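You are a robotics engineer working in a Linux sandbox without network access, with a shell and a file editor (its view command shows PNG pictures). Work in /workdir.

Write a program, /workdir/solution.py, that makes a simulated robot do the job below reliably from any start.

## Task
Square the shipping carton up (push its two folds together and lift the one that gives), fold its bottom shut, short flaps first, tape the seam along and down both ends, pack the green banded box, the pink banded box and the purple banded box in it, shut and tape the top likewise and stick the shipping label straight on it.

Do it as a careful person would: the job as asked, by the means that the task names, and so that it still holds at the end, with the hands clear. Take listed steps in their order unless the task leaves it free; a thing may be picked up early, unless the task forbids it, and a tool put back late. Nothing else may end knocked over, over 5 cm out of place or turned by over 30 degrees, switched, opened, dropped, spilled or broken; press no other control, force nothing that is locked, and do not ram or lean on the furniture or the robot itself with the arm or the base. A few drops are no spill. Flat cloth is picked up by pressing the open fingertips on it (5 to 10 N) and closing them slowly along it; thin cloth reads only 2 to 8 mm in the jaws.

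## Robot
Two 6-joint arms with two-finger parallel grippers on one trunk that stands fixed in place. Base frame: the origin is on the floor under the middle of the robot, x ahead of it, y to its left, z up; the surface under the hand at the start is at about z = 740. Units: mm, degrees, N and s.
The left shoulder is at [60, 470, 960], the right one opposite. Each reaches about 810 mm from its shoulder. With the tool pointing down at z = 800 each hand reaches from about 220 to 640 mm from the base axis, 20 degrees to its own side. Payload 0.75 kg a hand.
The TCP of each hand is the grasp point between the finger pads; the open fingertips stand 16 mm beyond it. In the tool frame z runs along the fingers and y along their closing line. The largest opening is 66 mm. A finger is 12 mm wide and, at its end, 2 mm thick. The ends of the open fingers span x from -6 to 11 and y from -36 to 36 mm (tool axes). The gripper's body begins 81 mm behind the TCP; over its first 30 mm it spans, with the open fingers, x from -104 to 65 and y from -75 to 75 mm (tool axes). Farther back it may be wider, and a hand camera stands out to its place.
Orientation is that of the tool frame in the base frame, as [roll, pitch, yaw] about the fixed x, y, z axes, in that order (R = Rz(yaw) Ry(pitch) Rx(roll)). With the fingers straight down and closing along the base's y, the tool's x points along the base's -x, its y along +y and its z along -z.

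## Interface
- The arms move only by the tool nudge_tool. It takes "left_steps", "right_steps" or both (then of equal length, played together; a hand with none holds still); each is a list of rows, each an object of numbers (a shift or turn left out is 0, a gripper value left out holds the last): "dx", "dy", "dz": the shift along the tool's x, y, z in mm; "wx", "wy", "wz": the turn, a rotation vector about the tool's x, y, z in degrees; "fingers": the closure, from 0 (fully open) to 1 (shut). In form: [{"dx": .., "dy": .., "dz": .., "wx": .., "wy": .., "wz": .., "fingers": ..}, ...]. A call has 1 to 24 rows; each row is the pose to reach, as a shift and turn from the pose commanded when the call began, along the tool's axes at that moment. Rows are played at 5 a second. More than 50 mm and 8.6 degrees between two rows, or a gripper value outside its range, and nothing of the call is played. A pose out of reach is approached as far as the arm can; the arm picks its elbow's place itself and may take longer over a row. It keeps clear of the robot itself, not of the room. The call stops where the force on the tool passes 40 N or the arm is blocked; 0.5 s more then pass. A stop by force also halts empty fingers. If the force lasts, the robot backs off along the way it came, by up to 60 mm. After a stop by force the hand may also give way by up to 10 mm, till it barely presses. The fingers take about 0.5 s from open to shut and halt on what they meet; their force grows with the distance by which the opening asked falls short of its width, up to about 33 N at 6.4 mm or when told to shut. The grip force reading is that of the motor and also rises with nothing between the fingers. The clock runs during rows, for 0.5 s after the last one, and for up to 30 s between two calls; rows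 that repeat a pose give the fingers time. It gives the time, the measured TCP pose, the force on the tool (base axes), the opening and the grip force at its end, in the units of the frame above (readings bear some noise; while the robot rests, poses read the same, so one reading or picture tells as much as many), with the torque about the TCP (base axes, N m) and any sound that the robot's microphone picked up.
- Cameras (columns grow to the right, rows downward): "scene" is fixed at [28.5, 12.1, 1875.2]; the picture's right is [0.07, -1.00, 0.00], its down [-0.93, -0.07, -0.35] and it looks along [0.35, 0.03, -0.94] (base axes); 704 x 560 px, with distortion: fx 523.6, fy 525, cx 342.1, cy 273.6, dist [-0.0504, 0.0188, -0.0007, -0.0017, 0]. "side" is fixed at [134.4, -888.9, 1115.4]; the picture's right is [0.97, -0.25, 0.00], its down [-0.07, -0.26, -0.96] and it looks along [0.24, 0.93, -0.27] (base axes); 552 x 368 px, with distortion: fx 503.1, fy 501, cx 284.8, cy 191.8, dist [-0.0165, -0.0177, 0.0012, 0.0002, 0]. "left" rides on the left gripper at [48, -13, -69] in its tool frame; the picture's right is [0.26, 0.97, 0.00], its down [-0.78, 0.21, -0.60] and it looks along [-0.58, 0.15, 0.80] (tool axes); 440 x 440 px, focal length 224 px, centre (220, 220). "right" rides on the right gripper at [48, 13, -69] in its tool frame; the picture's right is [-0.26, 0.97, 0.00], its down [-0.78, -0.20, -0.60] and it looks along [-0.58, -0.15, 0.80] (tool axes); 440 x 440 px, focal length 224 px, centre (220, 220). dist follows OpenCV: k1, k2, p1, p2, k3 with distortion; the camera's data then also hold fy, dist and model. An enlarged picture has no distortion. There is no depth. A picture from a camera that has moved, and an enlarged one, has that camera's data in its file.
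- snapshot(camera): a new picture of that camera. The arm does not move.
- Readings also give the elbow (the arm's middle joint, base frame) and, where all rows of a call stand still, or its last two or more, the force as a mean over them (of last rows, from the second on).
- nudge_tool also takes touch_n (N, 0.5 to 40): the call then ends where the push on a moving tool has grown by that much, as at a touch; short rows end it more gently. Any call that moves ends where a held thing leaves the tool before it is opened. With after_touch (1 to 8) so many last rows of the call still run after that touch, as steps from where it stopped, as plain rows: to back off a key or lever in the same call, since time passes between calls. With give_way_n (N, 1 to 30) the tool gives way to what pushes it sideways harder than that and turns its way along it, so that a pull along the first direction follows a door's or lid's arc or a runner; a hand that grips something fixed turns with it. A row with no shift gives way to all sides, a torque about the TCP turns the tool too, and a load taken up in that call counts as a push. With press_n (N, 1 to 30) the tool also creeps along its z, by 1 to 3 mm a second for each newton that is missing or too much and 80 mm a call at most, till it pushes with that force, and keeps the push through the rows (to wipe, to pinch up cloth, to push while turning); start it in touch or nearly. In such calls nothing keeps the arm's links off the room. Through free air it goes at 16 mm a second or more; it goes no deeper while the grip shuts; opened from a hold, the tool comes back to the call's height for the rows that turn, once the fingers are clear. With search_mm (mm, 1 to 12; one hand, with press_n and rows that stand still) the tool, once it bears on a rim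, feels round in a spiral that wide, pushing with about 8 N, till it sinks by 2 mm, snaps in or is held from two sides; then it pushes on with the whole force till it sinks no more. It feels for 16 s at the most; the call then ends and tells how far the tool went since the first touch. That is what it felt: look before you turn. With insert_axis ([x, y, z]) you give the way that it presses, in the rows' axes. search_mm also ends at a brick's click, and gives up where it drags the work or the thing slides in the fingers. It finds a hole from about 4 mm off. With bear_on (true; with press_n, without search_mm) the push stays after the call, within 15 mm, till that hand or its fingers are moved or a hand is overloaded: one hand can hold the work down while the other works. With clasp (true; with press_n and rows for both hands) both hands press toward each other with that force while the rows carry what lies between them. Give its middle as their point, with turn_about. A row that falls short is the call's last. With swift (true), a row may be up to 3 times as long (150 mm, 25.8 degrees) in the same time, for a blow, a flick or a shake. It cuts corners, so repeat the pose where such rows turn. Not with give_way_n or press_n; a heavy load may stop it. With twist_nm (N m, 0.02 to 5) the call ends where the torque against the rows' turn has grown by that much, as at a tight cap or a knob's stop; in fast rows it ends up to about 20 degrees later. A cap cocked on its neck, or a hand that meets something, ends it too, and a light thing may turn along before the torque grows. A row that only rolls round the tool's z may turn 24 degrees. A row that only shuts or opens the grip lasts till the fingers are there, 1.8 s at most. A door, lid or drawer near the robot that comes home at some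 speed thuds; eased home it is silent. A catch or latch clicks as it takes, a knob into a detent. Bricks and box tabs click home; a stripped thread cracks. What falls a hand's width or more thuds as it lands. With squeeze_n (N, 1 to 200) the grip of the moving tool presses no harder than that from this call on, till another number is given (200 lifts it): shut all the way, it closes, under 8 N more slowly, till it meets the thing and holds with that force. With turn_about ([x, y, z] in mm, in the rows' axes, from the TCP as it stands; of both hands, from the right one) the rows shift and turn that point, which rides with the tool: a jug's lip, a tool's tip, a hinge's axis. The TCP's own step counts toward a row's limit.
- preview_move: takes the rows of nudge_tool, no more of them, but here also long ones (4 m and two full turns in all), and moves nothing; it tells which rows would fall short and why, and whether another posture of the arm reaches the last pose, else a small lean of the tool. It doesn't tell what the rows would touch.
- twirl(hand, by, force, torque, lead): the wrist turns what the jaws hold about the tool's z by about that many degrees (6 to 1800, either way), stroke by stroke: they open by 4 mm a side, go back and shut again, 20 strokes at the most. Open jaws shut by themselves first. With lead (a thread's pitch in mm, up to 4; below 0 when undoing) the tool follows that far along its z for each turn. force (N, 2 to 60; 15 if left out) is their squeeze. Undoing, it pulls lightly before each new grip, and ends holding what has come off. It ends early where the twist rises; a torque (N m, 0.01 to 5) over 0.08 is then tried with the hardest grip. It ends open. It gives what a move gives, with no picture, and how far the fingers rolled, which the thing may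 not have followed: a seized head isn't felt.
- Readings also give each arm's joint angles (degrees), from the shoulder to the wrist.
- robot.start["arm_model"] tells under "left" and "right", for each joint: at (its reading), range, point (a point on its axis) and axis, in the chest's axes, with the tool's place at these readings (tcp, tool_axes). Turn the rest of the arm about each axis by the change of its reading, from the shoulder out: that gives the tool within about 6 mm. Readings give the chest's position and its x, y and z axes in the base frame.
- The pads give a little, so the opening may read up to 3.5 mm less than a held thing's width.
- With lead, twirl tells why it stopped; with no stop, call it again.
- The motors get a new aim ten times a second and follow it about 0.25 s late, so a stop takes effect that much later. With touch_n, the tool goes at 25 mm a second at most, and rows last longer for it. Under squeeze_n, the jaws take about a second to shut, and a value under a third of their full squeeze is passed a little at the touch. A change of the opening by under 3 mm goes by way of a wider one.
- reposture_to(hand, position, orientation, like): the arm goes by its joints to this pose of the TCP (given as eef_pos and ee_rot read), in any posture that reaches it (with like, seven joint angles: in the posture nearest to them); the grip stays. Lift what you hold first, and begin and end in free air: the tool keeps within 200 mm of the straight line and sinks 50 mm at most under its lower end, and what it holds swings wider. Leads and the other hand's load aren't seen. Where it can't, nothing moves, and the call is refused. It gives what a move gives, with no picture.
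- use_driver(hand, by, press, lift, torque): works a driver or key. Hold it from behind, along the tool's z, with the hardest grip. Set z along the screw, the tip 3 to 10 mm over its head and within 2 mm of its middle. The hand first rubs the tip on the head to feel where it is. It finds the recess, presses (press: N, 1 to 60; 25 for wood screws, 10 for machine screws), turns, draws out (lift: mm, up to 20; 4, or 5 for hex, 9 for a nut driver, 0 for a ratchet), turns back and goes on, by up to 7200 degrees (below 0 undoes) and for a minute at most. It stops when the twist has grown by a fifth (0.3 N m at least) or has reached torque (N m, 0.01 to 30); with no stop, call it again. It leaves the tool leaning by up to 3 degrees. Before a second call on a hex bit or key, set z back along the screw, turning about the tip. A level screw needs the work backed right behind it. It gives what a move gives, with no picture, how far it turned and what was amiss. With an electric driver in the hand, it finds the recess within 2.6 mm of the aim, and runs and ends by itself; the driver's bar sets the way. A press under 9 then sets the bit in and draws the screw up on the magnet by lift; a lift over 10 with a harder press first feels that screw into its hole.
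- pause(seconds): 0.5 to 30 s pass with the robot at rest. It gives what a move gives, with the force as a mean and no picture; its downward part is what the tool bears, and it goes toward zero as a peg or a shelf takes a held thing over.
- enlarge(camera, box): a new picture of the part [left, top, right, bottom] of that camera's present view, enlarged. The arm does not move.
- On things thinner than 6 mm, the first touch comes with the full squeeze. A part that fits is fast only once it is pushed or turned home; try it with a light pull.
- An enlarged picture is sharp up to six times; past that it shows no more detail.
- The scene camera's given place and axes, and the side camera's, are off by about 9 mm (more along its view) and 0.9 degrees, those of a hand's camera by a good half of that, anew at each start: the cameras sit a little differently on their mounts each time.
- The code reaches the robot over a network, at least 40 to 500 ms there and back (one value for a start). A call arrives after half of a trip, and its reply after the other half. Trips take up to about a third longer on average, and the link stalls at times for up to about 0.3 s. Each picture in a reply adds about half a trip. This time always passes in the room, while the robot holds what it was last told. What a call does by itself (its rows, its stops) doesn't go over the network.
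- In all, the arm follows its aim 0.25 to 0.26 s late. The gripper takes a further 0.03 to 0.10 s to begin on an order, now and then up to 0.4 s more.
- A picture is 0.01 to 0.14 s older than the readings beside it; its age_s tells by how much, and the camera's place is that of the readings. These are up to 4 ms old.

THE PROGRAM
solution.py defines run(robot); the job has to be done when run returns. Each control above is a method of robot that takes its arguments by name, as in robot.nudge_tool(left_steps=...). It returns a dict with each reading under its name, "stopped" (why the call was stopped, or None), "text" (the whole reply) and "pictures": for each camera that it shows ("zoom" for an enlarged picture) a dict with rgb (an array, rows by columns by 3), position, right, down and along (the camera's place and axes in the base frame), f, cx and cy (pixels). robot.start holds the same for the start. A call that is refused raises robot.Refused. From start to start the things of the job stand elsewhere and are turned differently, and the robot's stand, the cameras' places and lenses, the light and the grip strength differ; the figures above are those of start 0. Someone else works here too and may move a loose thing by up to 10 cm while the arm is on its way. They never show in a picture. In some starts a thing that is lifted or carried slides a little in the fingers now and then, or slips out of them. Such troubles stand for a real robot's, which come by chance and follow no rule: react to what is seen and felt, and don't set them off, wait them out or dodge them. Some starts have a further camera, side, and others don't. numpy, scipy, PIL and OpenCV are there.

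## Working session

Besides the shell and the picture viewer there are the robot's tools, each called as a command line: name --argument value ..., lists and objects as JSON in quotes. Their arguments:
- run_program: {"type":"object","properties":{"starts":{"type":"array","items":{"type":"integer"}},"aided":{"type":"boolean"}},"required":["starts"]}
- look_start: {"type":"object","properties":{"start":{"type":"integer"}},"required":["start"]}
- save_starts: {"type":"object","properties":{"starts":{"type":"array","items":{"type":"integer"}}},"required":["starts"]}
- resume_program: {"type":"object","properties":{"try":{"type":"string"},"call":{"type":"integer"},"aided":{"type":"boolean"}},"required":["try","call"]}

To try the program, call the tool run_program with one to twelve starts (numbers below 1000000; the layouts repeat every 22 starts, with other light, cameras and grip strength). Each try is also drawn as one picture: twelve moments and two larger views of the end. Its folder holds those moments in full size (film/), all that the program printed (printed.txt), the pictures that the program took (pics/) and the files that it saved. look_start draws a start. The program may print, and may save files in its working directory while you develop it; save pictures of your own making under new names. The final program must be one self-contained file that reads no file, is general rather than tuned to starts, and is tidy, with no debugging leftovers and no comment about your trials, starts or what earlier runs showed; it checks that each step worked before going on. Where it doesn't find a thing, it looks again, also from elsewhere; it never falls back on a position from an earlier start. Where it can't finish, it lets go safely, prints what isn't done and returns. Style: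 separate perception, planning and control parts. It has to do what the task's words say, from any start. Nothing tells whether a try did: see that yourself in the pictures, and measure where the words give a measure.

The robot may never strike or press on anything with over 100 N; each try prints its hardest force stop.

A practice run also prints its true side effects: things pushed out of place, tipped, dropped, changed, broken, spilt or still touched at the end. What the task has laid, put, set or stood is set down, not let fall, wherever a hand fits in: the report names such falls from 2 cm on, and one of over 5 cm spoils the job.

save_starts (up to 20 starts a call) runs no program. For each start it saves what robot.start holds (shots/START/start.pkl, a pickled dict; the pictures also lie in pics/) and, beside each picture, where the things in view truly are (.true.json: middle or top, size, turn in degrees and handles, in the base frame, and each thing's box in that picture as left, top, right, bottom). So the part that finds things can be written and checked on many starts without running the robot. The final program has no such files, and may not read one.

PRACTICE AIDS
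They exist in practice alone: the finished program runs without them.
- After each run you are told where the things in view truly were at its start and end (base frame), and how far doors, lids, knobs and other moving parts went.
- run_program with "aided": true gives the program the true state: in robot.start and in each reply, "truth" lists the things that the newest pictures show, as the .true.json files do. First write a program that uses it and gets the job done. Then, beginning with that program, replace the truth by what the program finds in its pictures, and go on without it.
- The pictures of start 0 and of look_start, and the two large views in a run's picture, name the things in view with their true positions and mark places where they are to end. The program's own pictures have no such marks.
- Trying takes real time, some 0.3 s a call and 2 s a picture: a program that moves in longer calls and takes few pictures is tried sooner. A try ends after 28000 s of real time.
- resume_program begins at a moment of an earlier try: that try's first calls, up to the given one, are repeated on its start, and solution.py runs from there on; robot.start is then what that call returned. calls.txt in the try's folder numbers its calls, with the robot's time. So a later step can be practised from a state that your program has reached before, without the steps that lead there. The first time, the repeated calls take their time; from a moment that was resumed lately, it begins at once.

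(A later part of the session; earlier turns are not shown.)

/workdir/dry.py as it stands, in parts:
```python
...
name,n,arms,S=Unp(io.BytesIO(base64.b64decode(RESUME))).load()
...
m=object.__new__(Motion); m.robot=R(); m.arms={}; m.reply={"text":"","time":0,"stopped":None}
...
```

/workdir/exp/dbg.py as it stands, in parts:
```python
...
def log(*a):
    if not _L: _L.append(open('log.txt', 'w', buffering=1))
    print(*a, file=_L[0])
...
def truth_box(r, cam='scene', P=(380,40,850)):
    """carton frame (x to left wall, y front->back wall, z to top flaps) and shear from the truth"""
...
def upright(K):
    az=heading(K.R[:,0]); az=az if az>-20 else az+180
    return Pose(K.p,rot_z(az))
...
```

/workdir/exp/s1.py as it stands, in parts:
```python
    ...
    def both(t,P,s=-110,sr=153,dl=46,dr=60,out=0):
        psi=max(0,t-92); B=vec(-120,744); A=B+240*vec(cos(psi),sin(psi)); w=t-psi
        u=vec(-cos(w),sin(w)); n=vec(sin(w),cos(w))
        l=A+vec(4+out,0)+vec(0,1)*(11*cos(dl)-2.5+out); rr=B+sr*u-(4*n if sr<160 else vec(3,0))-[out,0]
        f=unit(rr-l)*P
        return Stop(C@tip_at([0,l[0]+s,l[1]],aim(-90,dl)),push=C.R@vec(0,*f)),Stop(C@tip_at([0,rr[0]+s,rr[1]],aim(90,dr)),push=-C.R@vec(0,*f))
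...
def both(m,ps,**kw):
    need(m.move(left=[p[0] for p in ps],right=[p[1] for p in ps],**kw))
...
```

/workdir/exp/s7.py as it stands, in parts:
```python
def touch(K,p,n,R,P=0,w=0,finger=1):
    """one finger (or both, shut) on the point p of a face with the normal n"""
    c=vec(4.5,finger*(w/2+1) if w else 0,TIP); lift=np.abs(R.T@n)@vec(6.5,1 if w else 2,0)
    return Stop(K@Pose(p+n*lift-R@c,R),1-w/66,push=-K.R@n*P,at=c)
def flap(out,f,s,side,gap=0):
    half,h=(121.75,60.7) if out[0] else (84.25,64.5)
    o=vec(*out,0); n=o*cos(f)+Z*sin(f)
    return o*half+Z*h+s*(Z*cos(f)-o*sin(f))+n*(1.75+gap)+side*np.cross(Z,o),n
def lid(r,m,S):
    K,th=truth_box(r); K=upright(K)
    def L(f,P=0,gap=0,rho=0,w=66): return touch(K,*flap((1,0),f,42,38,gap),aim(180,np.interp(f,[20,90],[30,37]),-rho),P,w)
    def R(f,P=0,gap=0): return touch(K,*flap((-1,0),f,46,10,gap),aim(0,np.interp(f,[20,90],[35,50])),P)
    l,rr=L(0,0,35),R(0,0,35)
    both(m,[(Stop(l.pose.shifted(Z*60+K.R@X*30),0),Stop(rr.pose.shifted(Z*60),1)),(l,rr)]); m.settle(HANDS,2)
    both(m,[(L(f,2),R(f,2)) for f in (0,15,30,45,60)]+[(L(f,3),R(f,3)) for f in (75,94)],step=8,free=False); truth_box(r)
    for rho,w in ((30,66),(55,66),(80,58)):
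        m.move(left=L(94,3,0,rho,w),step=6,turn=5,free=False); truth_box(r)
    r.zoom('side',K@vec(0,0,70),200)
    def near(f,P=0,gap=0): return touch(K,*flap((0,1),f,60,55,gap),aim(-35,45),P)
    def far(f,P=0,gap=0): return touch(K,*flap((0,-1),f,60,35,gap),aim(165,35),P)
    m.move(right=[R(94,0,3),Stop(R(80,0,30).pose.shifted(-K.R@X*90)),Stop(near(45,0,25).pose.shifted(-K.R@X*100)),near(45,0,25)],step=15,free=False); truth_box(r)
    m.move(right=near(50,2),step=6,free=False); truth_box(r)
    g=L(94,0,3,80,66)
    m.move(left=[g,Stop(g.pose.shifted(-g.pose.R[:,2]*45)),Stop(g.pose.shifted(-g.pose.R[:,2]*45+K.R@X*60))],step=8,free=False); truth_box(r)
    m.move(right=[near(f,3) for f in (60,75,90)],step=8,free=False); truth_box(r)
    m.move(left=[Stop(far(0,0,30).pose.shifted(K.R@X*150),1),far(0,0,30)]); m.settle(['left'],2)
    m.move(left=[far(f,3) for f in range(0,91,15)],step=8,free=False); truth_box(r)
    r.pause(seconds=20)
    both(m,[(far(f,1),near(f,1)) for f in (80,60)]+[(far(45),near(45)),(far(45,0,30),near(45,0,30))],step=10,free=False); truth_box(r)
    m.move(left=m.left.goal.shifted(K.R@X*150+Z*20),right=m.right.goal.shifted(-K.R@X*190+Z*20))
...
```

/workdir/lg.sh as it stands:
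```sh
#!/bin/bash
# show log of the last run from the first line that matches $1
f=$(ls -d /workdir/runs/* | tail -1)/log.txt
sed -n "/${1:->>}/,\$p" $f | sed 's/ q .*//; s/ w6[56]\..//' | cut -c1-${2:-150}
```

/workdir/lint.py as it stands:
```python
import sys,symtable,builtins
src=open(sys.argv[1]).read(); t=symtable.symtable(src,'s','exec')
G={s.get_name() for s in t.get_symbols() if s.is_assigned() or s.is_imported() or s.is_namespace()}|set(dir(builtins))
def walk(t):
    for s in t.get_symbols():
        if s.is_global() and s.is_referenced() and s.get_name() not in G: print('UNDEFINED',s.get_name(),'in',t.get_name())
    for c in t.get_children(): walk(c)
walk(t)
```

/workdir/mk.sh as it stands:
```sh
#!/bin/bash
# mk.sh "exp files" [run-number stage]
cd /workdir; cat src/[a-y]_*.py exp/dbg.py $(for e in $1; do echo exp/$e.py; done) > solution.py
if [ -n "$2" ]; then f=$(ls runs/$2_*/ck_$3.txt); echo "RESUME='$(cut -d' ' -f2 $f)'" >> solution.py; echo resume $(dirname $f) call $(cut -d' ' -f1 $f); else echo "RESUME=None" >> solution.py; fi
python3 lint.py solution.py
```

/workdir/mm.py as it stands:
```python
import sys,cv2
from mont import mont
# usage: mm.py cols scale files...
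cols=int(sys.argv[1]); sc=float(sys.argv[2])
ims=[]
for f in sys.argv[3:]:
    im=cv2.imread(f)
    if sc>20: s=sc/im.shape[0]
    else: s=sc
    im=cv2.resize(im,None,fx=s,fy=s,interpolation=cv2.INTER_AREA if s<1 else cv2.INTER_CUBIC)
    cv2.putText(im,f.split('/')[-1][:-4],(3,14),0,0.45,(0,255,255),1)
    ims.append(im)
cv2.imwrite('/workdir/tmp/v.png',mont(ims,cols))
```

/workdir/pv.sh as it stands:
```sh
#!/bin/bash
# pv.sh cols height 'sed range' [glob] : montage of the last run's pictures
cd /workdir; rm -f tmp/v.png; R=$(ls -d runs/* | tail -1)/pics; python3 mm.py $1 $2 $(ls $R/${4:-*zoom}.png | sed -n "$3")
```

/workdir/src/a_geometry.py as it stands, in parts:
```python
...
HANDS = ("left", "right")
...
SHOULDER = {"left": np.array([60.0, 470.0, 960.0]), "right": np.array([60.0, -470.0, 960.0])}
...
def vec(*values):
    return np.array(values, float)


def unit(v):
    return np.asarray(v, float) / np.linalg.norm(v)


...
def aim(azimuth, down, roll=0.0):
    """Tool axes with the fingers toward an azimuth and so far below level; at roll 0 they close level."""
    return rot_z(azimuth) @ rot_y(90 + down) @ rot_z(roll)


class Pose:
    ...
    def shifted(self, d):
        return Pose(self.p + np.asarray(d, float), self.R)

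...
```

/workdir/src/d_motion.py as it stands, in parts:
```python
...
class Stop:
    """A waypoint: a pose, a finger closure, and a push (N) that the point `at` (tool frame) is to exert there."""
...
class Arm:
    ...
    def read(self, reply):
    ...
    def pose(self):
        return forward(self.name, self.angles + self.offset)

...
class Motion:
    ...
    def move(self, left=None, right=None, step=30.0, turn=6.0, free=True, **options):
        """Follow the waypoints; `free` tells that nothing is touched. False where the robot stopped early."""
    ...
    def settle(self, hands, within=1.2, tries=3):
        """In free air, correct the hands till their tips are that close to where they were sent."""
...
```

```bash
cd /workdir; ./lg.sh '>>' 150 | cut -c1-200 | tail -75
```

```text
>> ==== lid
#275 >> box [366.3  79.  806.1] az 87.1 x_z 0.0 up [  0   0 100] fit 0.5 th 88 leB=90 riB=90 baT=-2 frT=-1 leT=-0 riT=-0
  #276 t748 l tip 303 242 913 err 1.6 -1.4 0.1 r1.0 F 1 0 4
  #276 t748 r tip 368 -81 917 err -0.0 3.2 3.0 r0.5 F 2 1 5 w0.0
  #277 t748 l tip 303 242 913 err -0.9 -0.8 0.0 r0.5 F 9 0 -5
  #277 t748 r tip 368 -81 917 err -0.1 1.4 -2.0 r0.2 F 4 2 0 w0.0
  #278 t750 r tip 368 -81 917 err -0.9 0.5 -1.3 r0.4 F 10 6 -4 w0.0
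  #279 t754 l tip 298 159 875 err 3.7 -0.8 5.7 r1.5 F -4 4 8
  #279 t754 r tip 373 7 873 err -0.8 0.1 2.4 r0.3 F -8 -10 4 w0.0
#280 >> box [368.7  78.6 806.2] az 87.9 x_z 0.0 up [  0   0 100] fit 0.5 th 88 baB=90 frB=90 leB=90 riB=90 baT=-2 frT=-1 leT=82 riT=91
  #281 t756 l tip 305 149 887 err 4.0 0.9 4.6 r1.2 F 1 1 -1
#282 >> box [368.7  78.7 806.2] az 87.9 x_z 0.0 up [  0   0 100] fit 0.5 th 88 baB=90 frB=90 leB=90 riB=90 baT=-1 frT=-1 leT=84 riT=91
  #283 t757 l tip 316 143 894 err -5.1 -0.9 1.5 r3.4 F -11 7 5
#284 >> box [372.5  76.9 806.2] az 86.3 x_z -0.0 up [  0   0 100] fit 0.5 th 88 baB=90 frB=90 leB=90 riB=90 baT=6 frT=-1 leT=89 riT=91
  #285 t760 l tip 331 142 892 err -10.0 -4.5 3.0 r10.9 F -10 4 5 w61.1
#286 >> box [381.2  69.9 806.2] az 81.5 x_z 0.0 up [  0   0 100] fit 0.6 th 88 baB=90 frB=90 leB=90 riB=90 baT=13 frT=-2 leT=90 riT=93
  #289 t765 r tip 303 30 937 err -1.0 -0.5 5.1 r0.8 F -4 -10 0 w0.0
#290 >> box [382.7  73.  806.2] az 83.1 x_z 0.0 up [  0   0 100] fit 0.6 th 88 baB=90 frB=90 leB=90 riB=90 baT=18 frT=-1 leT=92 riT=87
  #291 t767 r tip 324 29 916 err -4.6 1.4 4.2 r0.7 F -8 -10 2 w0.0
#292 >> box [389.   76.4 806.3] az 86.0 x_z 0.1 up [  0   0 100] fit 0.8 th 88 baB=90 frB=90 leB=90 riB=90 baT=20 frT=-1 leT=91 riT=87
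  #293 t771 l tip 335 236 925 err -2.8 -0.2 1.2 r0.6 F 8 -3 -5
#294 >> box [395.5  76.1 806.2] az 88.3 x_z -0.0 up [  0   0 100] fit 0.6 th 88 baB=90 frB=90 leB=90 riB=90 baT=13 frT=-1 leT=72 riT=86
  #295 t773 r tip 341 28 880 err -10.5 3.9 3.7 r1.2 F -4 -3 7 w0.0
#296 >> box [411.1  75.3 806.3] az 93.6 x_z -0.1 up [  0   0 100] fit 0.5 th 88 baB=90 frB=90 leB=90 riB=90 baT=8 frT=-1 leT=60 riT=84
  #297 t778 l tip 486 105 934 err 47.4 61.8 4.7 r8.3 F -6 18 1 w0.0
  #298 t778 l tip 486 105 934 err 48.2 62.2 5.0 r8.3 F 3 -1 0 w0.0
     !! ['stopped in row 1 (left hand): the arm was blocked (hand on something outside); the commanded pose is now the measured one']
  #299 t784 l tip 395 110 897 err -3.9 -0.2 -4.4 r0.8 F 4 -2 4 w0.0
  #300 t785 l tip 392 110 881 err 2.6 1.6 -0.3 r1.0 F 2 1 5 w0.0
#301 >> box [435.2  59.1 806.2] az 82.5 x_z -0.1 up [  0   0 100] fit 0.6 th 88 baB=90 frB=90 leB=90 riB=90 baT=7 frT=1 leT=87 riT=83
  #303 t808 l tip 435 108 942 err -2.1 -1.3 -0.8 r0.3 F -11 3 0 w0.0
  #303 t808 r tip 299 30 940 err -8.4 4.4 11.7 r1.6 F 4 12 -2 w0.0
#304 >> box [435.   59.2 806.3] az 82.7 x_z -0.1 up [  0   0 100] fit 0.6 th 88 baB=90 frB=90 leB=90 riB=90 baT=6 frT=1 leT=55 riT=82
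  #305 t810 l tip 442 258 962 err -0.8 -2.8 -2.9 r0.6 F 13 -2 -3 w0.0
  #305 t810 r tip 290 -160 960 err -4.8 6.3 11.2 r2.0 F 4 7 1 w0.0
>> checkpoint lid 305
>> ==== over
#306 >> box [434.9  59.2 806.3] az 82.7 x_z -0.1 up [  0   0 100] fit 0.5 th 88 baB=90 leB=90 baT=6 frT=1 leT=55 riT=82
  #307 t813 l tip 455 218 896 err -2.6 0.3 -1.1 r0.6 F 13 -3 -3 w0.0
  #307 t813 r tip 415 -99 896 err -3.1 3.7 7.6 r1.1 F -10 -7 1 w0.0
  #308 t814 l tip 454 205 836 err 0.5 2.8 0.4 r0.7 F 0 0 4 w0.0
  #308 t814 r tip 416 -87 836 err -3.7 1.5 2.2 r0.7 F -2 -2 4 w0.0
  #309 t815 l tip 454 205 836 err 1.7 -0.2 0.2 r0.5 F -8 4 3 w0.0
  #309 t815 r tip 416 -87 836 err 0.5 2.4 2.4 r0.3 F -9 -6 2 w0.0
  #310 t816 r tip 416 -87 836 err -0.4 1.0 -0.2 r0.4 F 1 1 3 w0.0
  #311 t817 l tip 454 205 836 err -0.8 -1.5 0.3 r0.3 F 0 -1 3 w0.0
  #312 t820 l tip 451 183 836 err 5.2 1.0 1.5 r1.0 F -2 13 2 w0.0
  #312 t820 r tip 419 -65 836 err 1.6 -2.9 -0.2 r0.7 F -14 -22 2 w0.0
  #313 t826 l tip 280 76 840 err 2.3 1.3 -4.9 r1.1 F -14 17 3 w0.0
  #313 t826 r tip 459 -96 840 err 5.7 -8.2 -0.4 r1.4 F -5 -17 2 w0.0
  #314 t828 l tip 249 41 834 err 1.9 0.9 -3.6 r0.9 F -1 2 2 w0.0
  #314 t828 r tip 461 -91 834 err 6.6 -9.6 -4.3 r1.5 F -4 -5 3 w0.0
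  #315 t830 l tip 228 54 836 err 0.9 -1.3 -2.2 r0.9 F 4 -8 -6 w0.0
  #315 t830 r tip 482 -104 836 err -0.8 1.1 -3.0 r0.5 F -15 -8 1 w0.0
#316 >> box [363.6 -22.  806.2] az 141.5 x_z 0.1 up [  0   0 100] fit 0.6 th 88 leB=90 riB=90 baT=6 frT=1 leT=54 riT=82
>> checkpoint over 316
```

```bash
cd /workdir; ./pv.sh 3 400 '3,8p'
```

```text
(no output)
```

View /workdir/tmp/v.png

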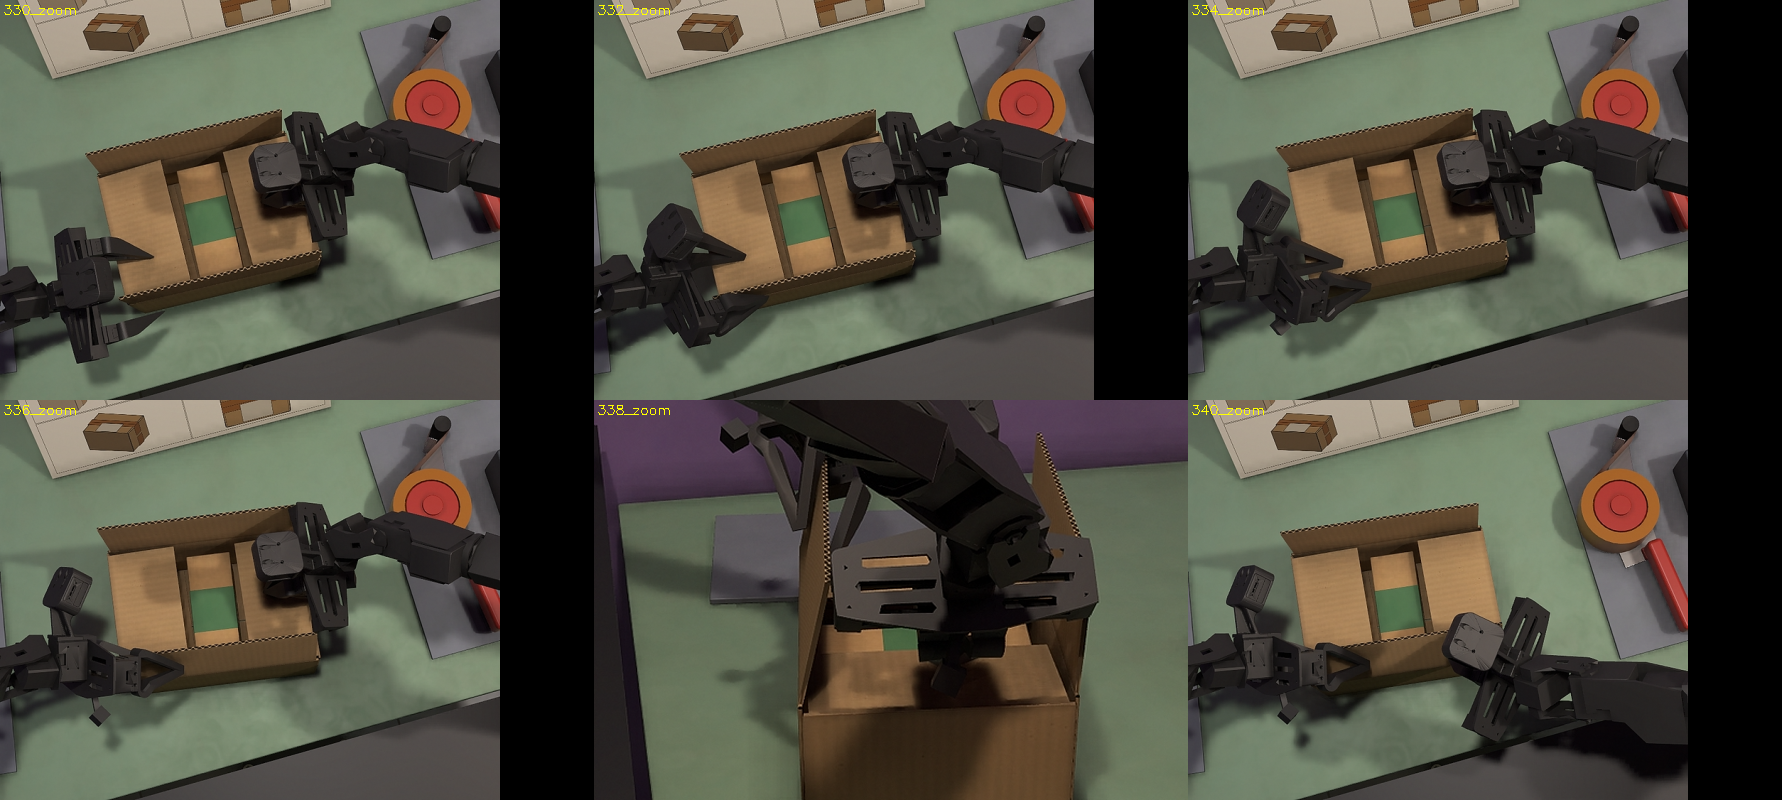

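```bash
cd /workdir; grep -l '==== longs' runs/*/log.txt; f=$(grep -l '==== longs$' runs/*/log.txt | tail -1); sed -n '/==== longs/,/checkpoint longs/p' $f | cut -c1-170
```

```text
runs/026_start14/log.txt
runs/027_start14/log.txt
runs/028_start14/log.txt
runs/030_start14/log.txt
runs/040_start14/log.txt
>> ==== longs
#84 >> box [394.6  43.9 887.9] az 86.2 x_z 0.0 up [   0    0 -100] fit 0.6 th 89 baB=0 frB=-0 leB=88 riB=90 baT=1 frT=0 riT=-0
  #85 t403 l tip 523 199 1014 err 3.6 -1.5 1.3 r0.9 F -4 1 1 w0.0 q 11 38 56 54 94 -95
  #85 t403 r tip 268 -76 1014 err 0.6 -0.9 -0.9 r0.5 F -2 -8 -4 w0.0 q 67 -8 117 -24 31 36
  #86 t405 l tip 515 71 1014 err 0.3 0.3 -0.1 r0.3 F -18 9 -3 w0.0 q 24 48 37 54 89 -80
  #86 t405 r tip 279 87 1014 err -1.1 0.2 1.3 r0.5 F -3 -13 -4 w0.0 q 74 21 79 -24 43 39
#87 >> box [394.7  44.  888. ] az 86.2 x_z 0.0 up [   0    0 -100] fit 0.7 th 89 baB=0 frB=-0 leB=88 riB=90 baT=1 frT=0
  #88 t407 l tip 463 74 1012 err 5.0 6.4 -3.8 r0.4 F 23 -7 2 w0.0 q 26 34 64 55 80 -90
  #88 t407 r tip 330 83 1012 err -9.6 5.6 -0.1 r1.2 F -10 -12 1 w0.0 q 68 23 76 -17 41 29
#89 >> box [393.2  49.1 887.9] az 90.7 x_z -0.1 up [   0    0 -100] fit 0.6 th 88 baB=13 frB=11 leB=88 riB=90 baT=1 frT=0 riT=-0
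  #90 t409 l tip 440 76 999 err 10.6 8.5 5.0 r1.7 F 19 -6 5 w0.0 q 26 29 73 56 76 -93
  #90 t409 r tip 354 82 999 err -23.4 12.7 3.0 r2.6 F -11 -7 4 w0.0 q 67 25 75 -15 38 25
#91 >> box [385.3  50.8 887.8] az 88.1 x_z -0.0 up [   0    0 -100] fit 0.5 th 91 baB=28 frB=28 leB=88 riB=90 baT=0 frT=2 riT=-0
  #92 t412 l tip 419 77 956 err 2.8 1.9 5.4 r1.2 F 3 -1 11 w0.0 q 28 28 84 59 70 -101
  #92 t412 r tip 375 80 956 err -8.6 7.4 5.5 r1.1 F 0 5 11 w0.0 q 63 29 77 -15 32 25
#93 >> box [390.3  49.1 887.8] az 88.2 x_z -0.0 up [   0    0 -100] fit 0.6 th 92 baB=90 frB=90 leB=90 riB=90 baT=3 frT=-1 riT=-0
#95 >> box [390.1  49.1 887.8] az 88.1 x_z -0.0 up [   0    0 -100] fit 0.6 th 92 baB=90 frB=90 leB=90 riB=90 baT=3 frT=-1 riT=-0
  #96 t435 l tip 461 75 1020 err -0.3 3.5 0.2 r0.2 F -13 6 -2 w0.0 q 26 33 64 55 81 -88
  #96 t435 r tip 333 83 1020 err 1.0 0.0 -5.1 r0.5 F 1 1 -6 w0.0 q 67 24 74 -17 42 28
#97 >> box [387.5  49.2 888.1] az 88.3 x_z 0.0 up [   0    0 -100] fit 0.6 th 92 baB=53 frB=53 leB=89 riB=90 baT=2 frT=1 riT=-0
>> checkpoint longs 97
```

```bash
cd /workdir; python3 - <<'EOF'
from PIL import Image
ims=[Image.open('runs/041_start14/pics/%s_zoom.png'%n) for n in ('334','336','338')]
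print([i.size for i in ims])
a=ims[1].crop((0,200,520,560)).resize((1040,720)); b=ims[2].crop((60,0,420,280)).resize((926,720))
o=Image.new('RGB',(1966,720)); o.paste(a,(0,0)); o.paste(b,(1040,0)); o.save('tmp/v.png')
EOF
```

```text
[(704, 563), (704, 563), (552, 372)]
```

View /workdir/tmp/v.png

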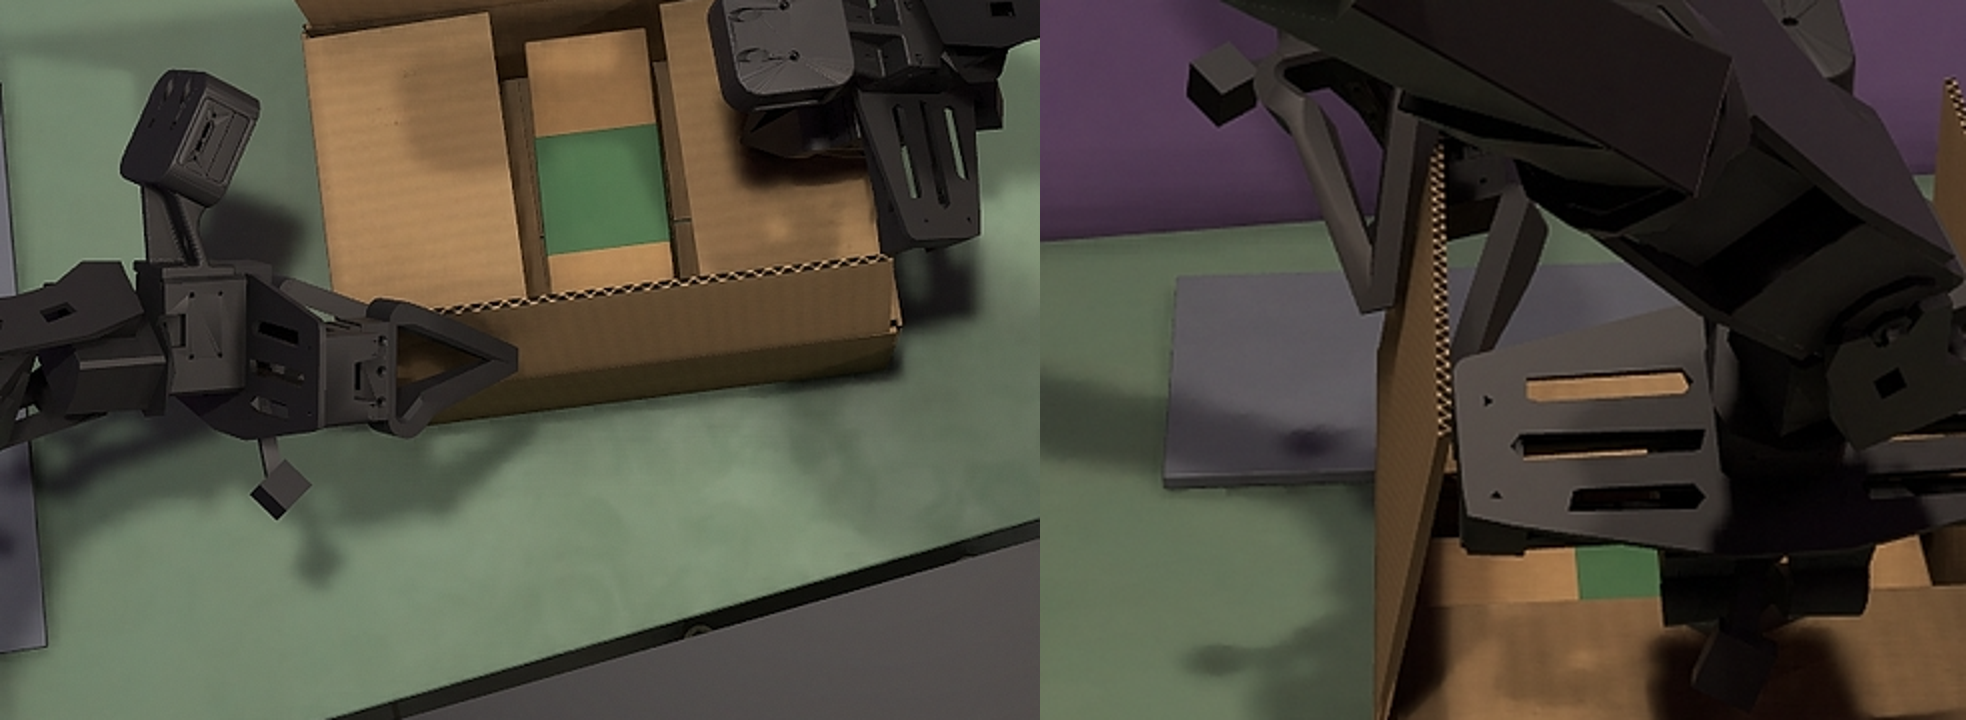

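```bash
cd /workdir; python3 - <<'EOF'
s=open('exp/s7.py').read()
s=s.replace("flap((-1,0),f,46,10,gap),aim(0,np.interp(f,[20,90],[35,50]))","flap((-1,0),f,46,10,gap),aim(0,30)")
s=s.replace("[(L(f,3),R(f,3)) for f in (75,94)]","[(L(f,P),R(f,P)) for f,P in ((75,4),(96,7))]").replace("L(94,3,0,rho,w)","L(96,7,0,rho,w)")
open('exp/s7.py','w').write(s)
EOF
./mk.sh "s1 s2 s3 s4 s5 s6 s7" 040 pack; python3 dry.py "{k:Pose([370,80,806.5],rot_z(90)) for k in ('over','pack','lid')}"
```

```text
resume runs/040_start14 call 273
lid margin/reach/q5 {'left': array([ 33., 519.,  43.]), 'right': array([ 38., 446.,   8.])}
over margin/reach/q5 {'left': array([ 47., 433.,   8.]), 'right': array([ 24., 541.,  19.])}
```

resume_program --try "040_start14" --call 273 --aided true

```text
start 14: the program ran to its end; ended at 826 s after 42 calls; force stops 0; side effects: none; picture: runs/042_start14/film.png
truly, at the start (base frame, mm): shipping carton middle [378.0, 113.0, 742.0], turned -90.0 degrees; green banded box middle [517.0, 448.0, 800.0], turned 81.0 degrees; shipping carton inside top [319.0, 113.0, 826.0], turned -90.0 degrees; pink banded box middle [418.0, 461.0, 800.0], turned 83.0 degrees; purple banded box middle [319.0, 473.0, 800.0], turned 85.0 degrees; shipping label middle [413.0, -417.0, 821.0], turned -90.0 degrees; shipping carton back bottom flap middle [271.0, -52.0, 751.0], turned to 0.0 degrees (shut 90.0, open 0.0); shipping carton back wall middle [378.0, -52.0, 751.0], turned to 178.0 degrees (shut 90.0, open 0.0); shipping carton right bottom flap middle [275.0, -90.0, 745.0], turned to -0.0 degrees (shut 90.0, open 0.0); shipping carton front bottom flap middle [271.0, 113.0, 742.0], turned to 0.0 degrees (shut 90.0, open 0.0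); goods board middle [418.0, 461.0, 743.0], turned 83.0 degrees; shipping carton left bottom flap middle [275.0, 151.0, 749.0], turned to 0.0 degrees (shut 90.0, open 0.0); shipping carton right wall middle [378.0, -90.0, 745.0], turned to 2.0 degrees (shut 90.0, open 0.0); shipping carton left wall middle [378.0, 150.0, 749.0], turned to 2.0 degrees (shut 90.0, open 0.0); shipping carton back top flap middle [485.0, -52.0, 751.0], turned to 0.0 degrees (shut 90.0, open 0.0); shipping carton front top flap middle [485.0, 113.0, 742.0], turned to 0.0 degrees (shut 90.0, open 0.0)
truly, at the end (base frame, mm): shipping carton middle [385.0, 28.0, 806.0], turned -30.0 degrees; green banded box middle [343.0, -46.0, 797.0], turned 59.0 degrees; shipping carton inside top [343.0, -45.0, 748.0], turned -30.0 degrees; purple banded box middle [423.0, -80.0, 801.0], turned 60.0 degrees; shipping label middle [413.0, -417.0, 821.0], turned -90.0 degrees; shipping carton right wall middle [449.0, -106.0, 806.0], turned to 89.6 degrees (shut 90.0, open 0.0); shipping carton left wall middle [238.0, 16.0, 806.0], turned to 89.6 degrees (shut 90.0, open 0.0); shipping carton right top flap middle [413.0, -86.0, 876.0], turned to 77.3 degrees (shut 90.0, open 0.0); shipping carton left top flap middle [273.0, -4.0, 879.0], turned to 73.4 degrees (shut 90.0, open 0.0); shipping carton right bottom flap middle [413.0, -85.0, 745.0], turned to 89.7 degrees (shut 90.0, open 0.0); red tape gun middle [415.0, -268.0, 775.0], turned 5.0 degrees; shipping carton front top flap middle [385.0, 28.0, 913.0], turned to 1.0 degrees (shut 90.0, open 0.0); shipping carton back wall middle [302.0, -118.0, 806.0], turned to 90.4 degrees (shut 90.0, open 0.0); shipping carton back top flap middle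 [305.0, -112.0, 912.0], turned to 9.7 degrees (shut 90.0, open 0.0); shipping carton front bottom flap middle [364.0, -8.0, 742.0], turned to 90.0 degrees (shut 90.0, open 0.0); shipping carton back bottom flap middle [323.0, -82.0, 742.0], turned to 90.0 degrees (shut 90.0, open 0.0)
truly, parts that move: shipping carton back bottom flap turns from 90 (shut) to 0 (open) degrees: 0 at the start, 0 to 90 on the way, 90 at the end; shipping carton back wall turns from 90 (shut) to 0 (open) degrees: 178 at the start, 90.4 to 178 on the way, 90.4 at the end; shipping carton right bottom flap turns from 90 (shut) to 0 (open) degrees: -0 at the start, -0 to 89.8 on the way, 89.7 at the end; shipping carton front bottom flap turns from 90 (shut) to 0 (open) degrees: 0 at the start, 0 to 90.1 on the way, 90 at the end; shipping carton left bottom flap turns from 90 (shut) to 0 (open) degrees: 0 at the start, 0 to 89.8 on the way, 89.7 at the end; shipping carton right wall turns from 90 (shut) to 0 (open) degrees: 2 at the start, 2 to 89.6 on the way, 89.6 at the end; shipping carton left wall turns from 90 (shut) to 0 (open) degrees: 2 at the start, 2 to 89.6 on the way, 89.6 at the end; shipping carton back top flap turns from 90 (shut) to 0 (open) degrees: 0 at the start, -1.5 to 28 on the way, 9.7 at the end
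```

```bash
cd /workdir; ./lg.sh '>>' 150 | cut -c1-200 | sed -n '6,45p'
```

```text
  #278 t750 l tip 303 242 913 err -0.2 -1.0 0.5 r0.6 F 10 0 -5
  #279 t754 l tip 298 159 873 err 3.4 1.5 -0.3 r1.0 F -3 2 8
  #279 t754 r tip 373 6 874 err -3.0 -0.4 -4.6 r1.1 F -5 -6 8 w0.0
#280 >> box [368.9  78.  806.2] az 87.8 x_z 0.0 up [  0   0 100] fit 0.5 th 88 baB=90 frB=90 leB=90 riB=90 baT=-2 frT=-1 leT=93 riT=99
  #281 t756 l tip 305 149 886 err 2.6 3.3 -0.3 r1.4 F 2 1 -1
#282 >> box [368.9  78.  806.2] az 87.8 x_z 0.0 up [  0   0 100] fit 0.5 th 88 baB=90 frB=90 leB=90 riB=90 baT=-1 frT=-1 leT=93 riT=99
  #283 t757 l tip 316 143 892 err -3.3 2.9 -2.0 r2.5 F -9 7 5
#284 >> box [368.9  78.  806.2] az 87.9 x_z 0.0 up [  0   0 100] fit 0.5 th 88 baB=90 frB=90 leB=90 riB=90 baT=13 frT=-1 leT=97 riT=99
  #285 t760 l tip 331 142 890 err -9.6 -2.9 -0.4 r3.8 F -10 5 9 w59.0
#286 >> box [376.4  74.9 806.3] az 85.7 x_z 0.0 up [  0   0 100] fit 0.6 th 88 baB=90 frB=90 leB=90 riB=90 baT=26 frT=-1 leT=96 riT=99
  #289 t764 r tip 302 16 937 err 10.8 -90.1 -2.6 r9.6 F 1 2 -4 w0.0
     !! ["right hand out of reach, approached as far as the arm can: row 17 (row 17: the arm can't take that pose from this posture; short by 6.0 mm a
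  #290 t766 r tip 303 30 937 err 3.2 -49.1 13.0 r7.3 F -4 -10 0 w0.0
#291 >> box [376.8  74.7 806.3] az 85.8 x_z -0.0 up [  0   0 100] fit 0.7 th 88 baB=90 frB=90 leB=90 riB=90 baT=27 frT=-1 leT=96 riT=88
  #292 t767 r tip 324 29 916 err -2.8 6.3 13.0 r2.3 F -7 -10 3 w0.0
#293 >> box [377.1  74.6 806.3] az 85.8 x_z -0.0 up [  0   0 100] fit 0.6 th 88 baB=90 frB=90 leB=90 riB=90 baT=28 frT=-1 leT=96 riT=88
  #294 t772 l tip 335 236 925 err -2.7 0.5 1.3 r0.5 F 9 -4 -4
#295 >> box [379.7  75.6 806.2] az 86.4 x_z -0.0 up [  0   0 100] fit 0.7 th 88 baB=90 frB=90 leB=90 riB=90 baT=26 frT=-1 leT=81 riT=88
  #296 t774 r tip 341 28 880 err -8.2 7.8 7.1 r1.8 F -3 1 6 w0.0
#297 >> box [410.5  65.7 806.3] az 97.4 x_z -0.0 up [  0   0 100] fit 0.7 th 88 baB=90 frB=90 leB=90 riB=90 baT=14 frT=-1 leT=74 riT=86
  #298 t778 l tip 486 105 934 err 6.4 7.5 6.9 r1.3 F -11 6 2 w0.0
  #299 t780 l tip 486 105 934 err 6.7 5.0 6.1 r1.2 F -10 6 3 w0.0
  #300 t781 l tip 486 105 934 err 6.3 5.0 5.5 r1.2 F 7 0 9 w0.0
  #301 t782 l tip 486 105 934 err 6.4 5.0 4.4 r1.3 F 12 -2 10 w0.0
  #302 t786 l tip 392 110 881 err 52.6 37.5 9.7 r8.7 F 28 4 12 w0.0
#303 >> box [380.1  74.9 806.2] az 111.7 x_z -0.0 up [  0   0 100] fit 0.7 th 90 baB=90 frB=90 leB=90 riB=90 baT=10 frT=7 leT=73 riT=78
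  #305 t809 l tip 435 108 942 err 2.7 4.4 -4.7 r1.0 F -9 6 0 w0.0
  #305 t809 r tip 299 30 940 err -1.1 0.4 -0.0 r0.9 F 1 1 -7 w0.0
#306 >> box [370.4  66.7 806.2] az 121.9 x_z 0.1 up [  0   0 100] fit 0.6 th 90 baB=90 frB=90 leB=90 riB=90 baT=10 frT=7 leT=74 riT=78
  #307 t812 l tip 442 258 962 err -3.8 0.2 -7.7 r1.3 F 10 -2 -4 w0.0
  #307 t812 r tip 290 -160 960 err -2.7 4.5 9.6 r1.9 F 4 8 1 w0.0
>> checkpoint lid 307
>> ==== over
#308 >> box [370.4  66.7 806.2] az 121.9 x_z 0.0 up [  0   0 100] fit 0.6 th 90 frB=90 leB=90 baT=10 frT=1 leT=74 riT=78
  #309 t814 l tip 286 202 896 err -1.6 1.0 0.9 r1.3 F 8 -5 -2 w0.0
  #309 t814 r tip 455 -69 896 err 6.1 -0.1 5.5 r1.1 F -12 -8 -1 w0.0
  #310 t816 l tip 293 191 836 err -0.5 -0.2 0.7 r0.5 F 1 0 4 w0.0
  #310 t816 r tip 448 -58 836 err 4.2 -0.7 2.9 r0.5 F 2 0 4 w0.0
  #311 t817 r tip 448 -58 836 err 1.7 0.2 0.7 r0.4 F 9 5 0 w0.0
  #312 t819 l tip 304 173 836 err 0.0 0.9 -2.0 r0.6 F -15 19 7 w0.0
```

```bash
cd /workdir; cat > exp/t1.py <<'EOF'
def tang(m):
    return [round(float(a.force@np.cross(Z,unit(np.r_[(a.tip-SHOULDER[h])[:2],0]))),1) for h,a in m.arms.items()]
def probe(r,m,S):
    K,th=truth_box(r); K=upright(K)
    def near(f,P=0,gap=0): return touch(K,*flap((0,1),f,60,0,gap),aim(-35,45),P)
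    def far(f,P=0,gap=0): return touch(K,*flap((0,-1),f,60,0,gap),aim(165,35),P)
    both(m,[(Stop(far(0,0,30).pose.shifted(K.R@X*170),1),Stop(near(0,0,30).pose.shifted(-K.R@X*190),1)),(far(0,0,20),near(0,0,20))]); m.settle(HANDS,2)
    for f in (0,10,20,30,40,50,60,75,60,45,30,45,60,75,90,45):
        both(m,[(far(f,1),near(f,1))],step=6,free=False); log('>> f',f,'Ft',tang(m),'tq',m.reply['left_wrist_torque'],m.reply['right_wrist_torque']); truth_box(r)
    both(m,[(far(0,0,25),near(0,0,25))],step=10,free=False)
    for y in (110,88,80,72,64):
        m.move(right=touch(K,vec(0,y,20),Y,aim(-35,45)),step=5,free=False); log('>> y',y,tang(m)); truth_box(r)
STAGES=[pack,probe]
EOF
./mk.sh "s1 s2 s3 s4 s5 s6 s7 t1" 040 pack; python3 dry.py "{k:Pose([370,80,806.5],rot_z(90)) for k in ('probe',)}" 2>&1 | tail -3
```

```text
resume runs/040_start14 call 273
                                                                      ~^^^^^^^^^^^^^
  File "<string>", line 783, in probe
KeyError: 'left_wrist_torque'
```

resume_program --try "040_start14" --call 273 --aided true

```text
start 14: the program ran to its end; ended at 787 s after 50 calls; force stops 0; side effects: parcel front top is still touched; picture: runs/043_start14/film.png
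truly, at the start (base frame, mm): shipping carton middle [378.0, 113.0, 742.0], turned -90.0 degrees; green banded box middle [517.0, 448.0, 800.0], turned 81.0 degrees; shipping carton inside top [319.0, 113.0, 826.0], turned -90.0 degrees; pink banded box middle [418.0, 461.0, 800.0], turned 83.0 degrees; purple banded box middle [319.0, 473.0, 800.0], turned 85.0 degrees; shipping label middle [413.0, -417.0, 821.0], turned -90.0 degrees; shipping carton back bottom flap middle [271.0, -52.0, 751.0], turned to 0.0 degrees (shut 90.0, open 0.0); shipping carton back wall middle [378.0, -52.0, 751.0], turned to 178.0 degrees (shut 90.0, open 0.0); shipping carton right bottom flap middle [275.0, -90.0, 745.0], turned to -0.0 degrees (shut 90.0, open 0.0); shipping carton front bottom flap middle [271.0, 113.0, 742.0], turned to 0.0 degrees (shut 90.0, open 0.0); goods board middle [418.0, 461.0, 743.0], turned 83.0 degrees; shipping carton left bottom flap middle [275.0, 151.0, 749.0], turned to 0.0 degrees (shut 90.0, open 0.0); shipping carton right wall middle [378.0, -90.0, 745.0], turned to 2.0 degrees (shut 90.0, open 0.0); shipping carton left wall middle [378.0, 150.0, 749.0], turned to 2.0 degrees (shut 90.0, open 0.0); shipping carton back top flap middle [485.0, -52.0, 751.0], turned to 0.0 degrees (shut 90.0, open 0.0); shipping carton front top flap middle [485.0, 113.0, 742.0], turned to 0.0 degrees (shut 90.0, open 0.0)
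truly, at the end (base frame, mm): shipping carton middle [531.0, 64.0, 806.0], turned -91.0 degrees; green banded box middle [445.0, 63.0, 798.0], turned -2.0 degrees; pink banded box middle [452.0, 147.0, 801.0], turned -1.0 degrees; purple banded box middle [453.0, -23.0, 801.0], turned 1.0 degrees; shipping label middle [413.0, -417.0, 821.0], turned -90.0 degrees; shipping carton front top flap middle [503.0, 65.0, 902.0], turned to 43.1 degrees (shut 90.0, open 0.0); shipping carton back wall middle [363.0, 63.0, 807.0], turned to 91.8 degrees (shut 90.0, open 0.0); shipping carton back top flap middle [371.0, 63.0, 912.0], turned to 11.4 degrees (shut 90.0, open 0.0); shipping carton left top flap middle [450.0, 185.0, 909.0], turned to 0.5 degrees (shut 90.0, open 0.0); shipping carton right top flap middle [444.0, -58.0, 909.0], turned to -0.0 degrees (shut 90.0, open 0.0); shipping carton back bottom flap middle [405.0, 62.0, 742.0], turned to 90.0 degrees (shut 90.0, open 0.0); shipping carton left wall middle [450.0, 185.0, 806.0], turned to 88.2 degrees (shut 90.0, open 0.0); shipping carton right wall middle [444.0, -58.0, 806.0], turned to 88.2 degrees (shut 90.0, open 0.0); shipping carton left bottom flap middle [450.0, 143.0, 745.0], turned to 89.7 degrees (shut 90.0, open 0.0); shipping carton front bottom flap middle [489.0, 65.0, 742.0], turned to 90.0 degrees (shut 90.0, open 0.0); shipping carton right bottom flap middle [444.0, -16.0, 745.0], turned to 89.7 degrees (shut 90.0, open 0.0)
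truly, parts that move: shipping carton back bottom flap turns from 90 (shut) to 0 (open) degrees: 0 at the start, 0 to 90 on the way, 90 at the end; shipping carton back wall turns from 90 (shut) to 0 (open) degrees: 178 at the start, 91.8 to 178 on the way, 91.8 at the end; shipping carton right bottom flap turns from 90 (shut) to 0 (open) degrees: -0 at the start, -0 to 89.8 on the way, 89.7 at the end; shipping carton front bottom flap turns from 90 (shut) to 0 (open) degrees: 0 at the start, 0 to 90.1 on the way, 90 at the end; shipping carton left bottom flap turns from 90 (shut) to 0 (open) degrees: 0 at the start, 0 to 89.8 on the way, 89.7 at the end; shipping carton right wall turns from 90 (shut) to 0 (open) degrees: 2 at the start, 2 to 88.2 on the way, 88.2 at the end; shipping carton left wall turns from 90 (shut) to 0 (open) degrees: 2 at the start, 2 to 88.2 on the way, 88.2 at the end; shipping carton back top flap turns from 90 (shut) to 0 (open) degrees: 0 at the start, -1.5 to 28 on the way, 11.4 at the end
```

```bash
cd /workdir; ./lg.sh '>>' 150 | grep '>>' | sed 's/x_z.*th [0-9]*//; s/..B=90 //g'
```

```text
>> ==== probe
#275 >> box [366.3  79.  806.1] az 87.1  baT=-2 frT=-1 leT=-0 riT=-0
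>> f 0 Ft [7.0, -0.7] tq [0.1, 0.15, -0.33] [-0.27, -0.07, -0.13]
#282 >> box [366.4  79.  806.2] az 87.0  baT=-0 frT=4 leT=-0 riT=-0
>> f 10 Ft [7.8, 0.7] tq [0.1, 0.17, -0.42] [0.11, -0.06, 0.09]
#284 >> box [364.6  80.4 806.2] az 87.9  baT=4 frT=9 leT=-0 riT=-0
>> f 20 Ft [8.7, 2.7] tq [0.09, 0.15, -0.48] [-0.26, -0.05, -0.03]
#286 >> box [363.3  81.4 806.2] az 88.6  baT=8 frT=14 leT=-0 riT=-0
>> f 30 Ft [9.4, 4.2] tq [0.05, 0.17, -0.5] [-0.22, -0.04, 0.01]
#288 >> box [362.9  82.  806.1] az 88.9  baT=11 frT=20 leT=-0 riT=-0
>> f 40 Ft [8.5, 6.3] tq [-0.02, 0.07, -0.26] [-0.19, -0.03, 0.01]
#290 >> box [362.9  82.  806.2] az 88.9  baT=14 frT=24 leT=-0 riT=-0
>> f 50 Ft [9.0, 6.0] tq [-0.02, 0.07, -0.17] [0.23, -0.09, 0.21]
#292 >> box [362.9  82.  806.1] az 88.9  baT=16 frT=30 leT=-0 riT=-0
>> f 60 Ft [7.8, 7.6] tq [-0.07, 0.06, -0.24] [-0.15, 0.02, 0.02]
#294 >> box [362.9  82.  806.2] az 88.9  baT=17 frT=40 leT=-0 riT=-0
>> f 75 Ft [4.2, 9.6] tq [-0.03, 0.02, -0.04] [-0.06, 0.1, 0.0]
#296 >> box [362.9  82.  806.2] az 88.9  baT=25 frT=60 leT=-0 riT=-0
>> f 60 Ft [0.7, 6.8] tq [-0.05, -0.21, 0.26] [0.3, -0.06, 0.25]
#298 >> box [365.5  82.  806.2] az 88.3  baT=22 frT=53 leT=-0 riT=-0
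>> f 45 Ft [-2.4, 6.3] tq [-0.06, -0.16, 0.25] [0.3, 0.04, 0.14]
#300 >> box [366.2  82.1 806.2] az 88.0  baT=21 frT=42 leT=-0 riT=-0
>> f 30 Ft [-3.9, 2.9] tq [-0.08, -0.16, 0.28] [0.31, 0.07, 0.12]
#302 >> box [366.3  82.1 806.2] az 88.0  baT=20 frT=33 leT=-0 riT=-0
>> f 45 Ft [6.5, 4.2] tq [0.05, 0.12, -0.27] [-0.22, -0.07, -0.01]
#304 >> box [366.3  82.1 806.2] az 88.0  baT=21 frT=43 leT=-0 riT=-0
>> f 60 Ft [6.8, 7.1] tq [-0.04, 0.15, -0.2] [-0.17, 0.03, -0.01]
#306 >> box [366.4  82.1 806.2] az 87.9  baT=23 frT=53 leT=-0 riT=-0
>> f 75 Ft [2.7, 9.3] tq [-0.11, 0.05, -0.01] [-0.16, 0.02, 0.03]
#308 >> box [366.4  82.1 806.2] az 87.9  baT=28 frT=65 leT=-0 riT=-0
>> f 90 Ft [2.7, 8.3] tq [-0.03, 0.14, -0.2] [-0.31, -0.08, -0.23]
#310 >> box [382.4  81.1 806.3] az 87.9  baT=23 frT=84 leT=1 riT=-0
>> f 45 Ft [-1.5, 0.8] tq [-0.03, -0.11, 0.27] [0.23, -0.06, 0.14]
#312 >> box [400.5  76.  806.2] az 90.3  baT=12 frT=62 leT=0 riT=-0
>> y 110 [-4.7, 1.3]
#315 >> box [446.9  63.6 806.3] az 88.6  baT=11 frT=43 leT=0 riT=-0
>> y 88 [-6.0, -0.8]
#317 >> box [446.9  63.6 806.3] az 88.6  baT=11 frT=43 leT=0 riT=-0
>> y 80 [-5.7, -1.4]
#319 >> box [446.9  63.6 806.3] az 88.6  baT=11 frT=43 leT=0 riT=-0
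>> y 72 [-5.9, -0.9]
#321 >> box [446.9  63.6 806.3] az 88.6  baT=11 frT=43 leT=0 riT=-0
>> y 64 [-5.7, -0.9]
#323 >> box [447.   63.6 806.3] az 88.6  baT=11 frT=43 leT=0 riT=-0
>> checkpoint probe 323
```

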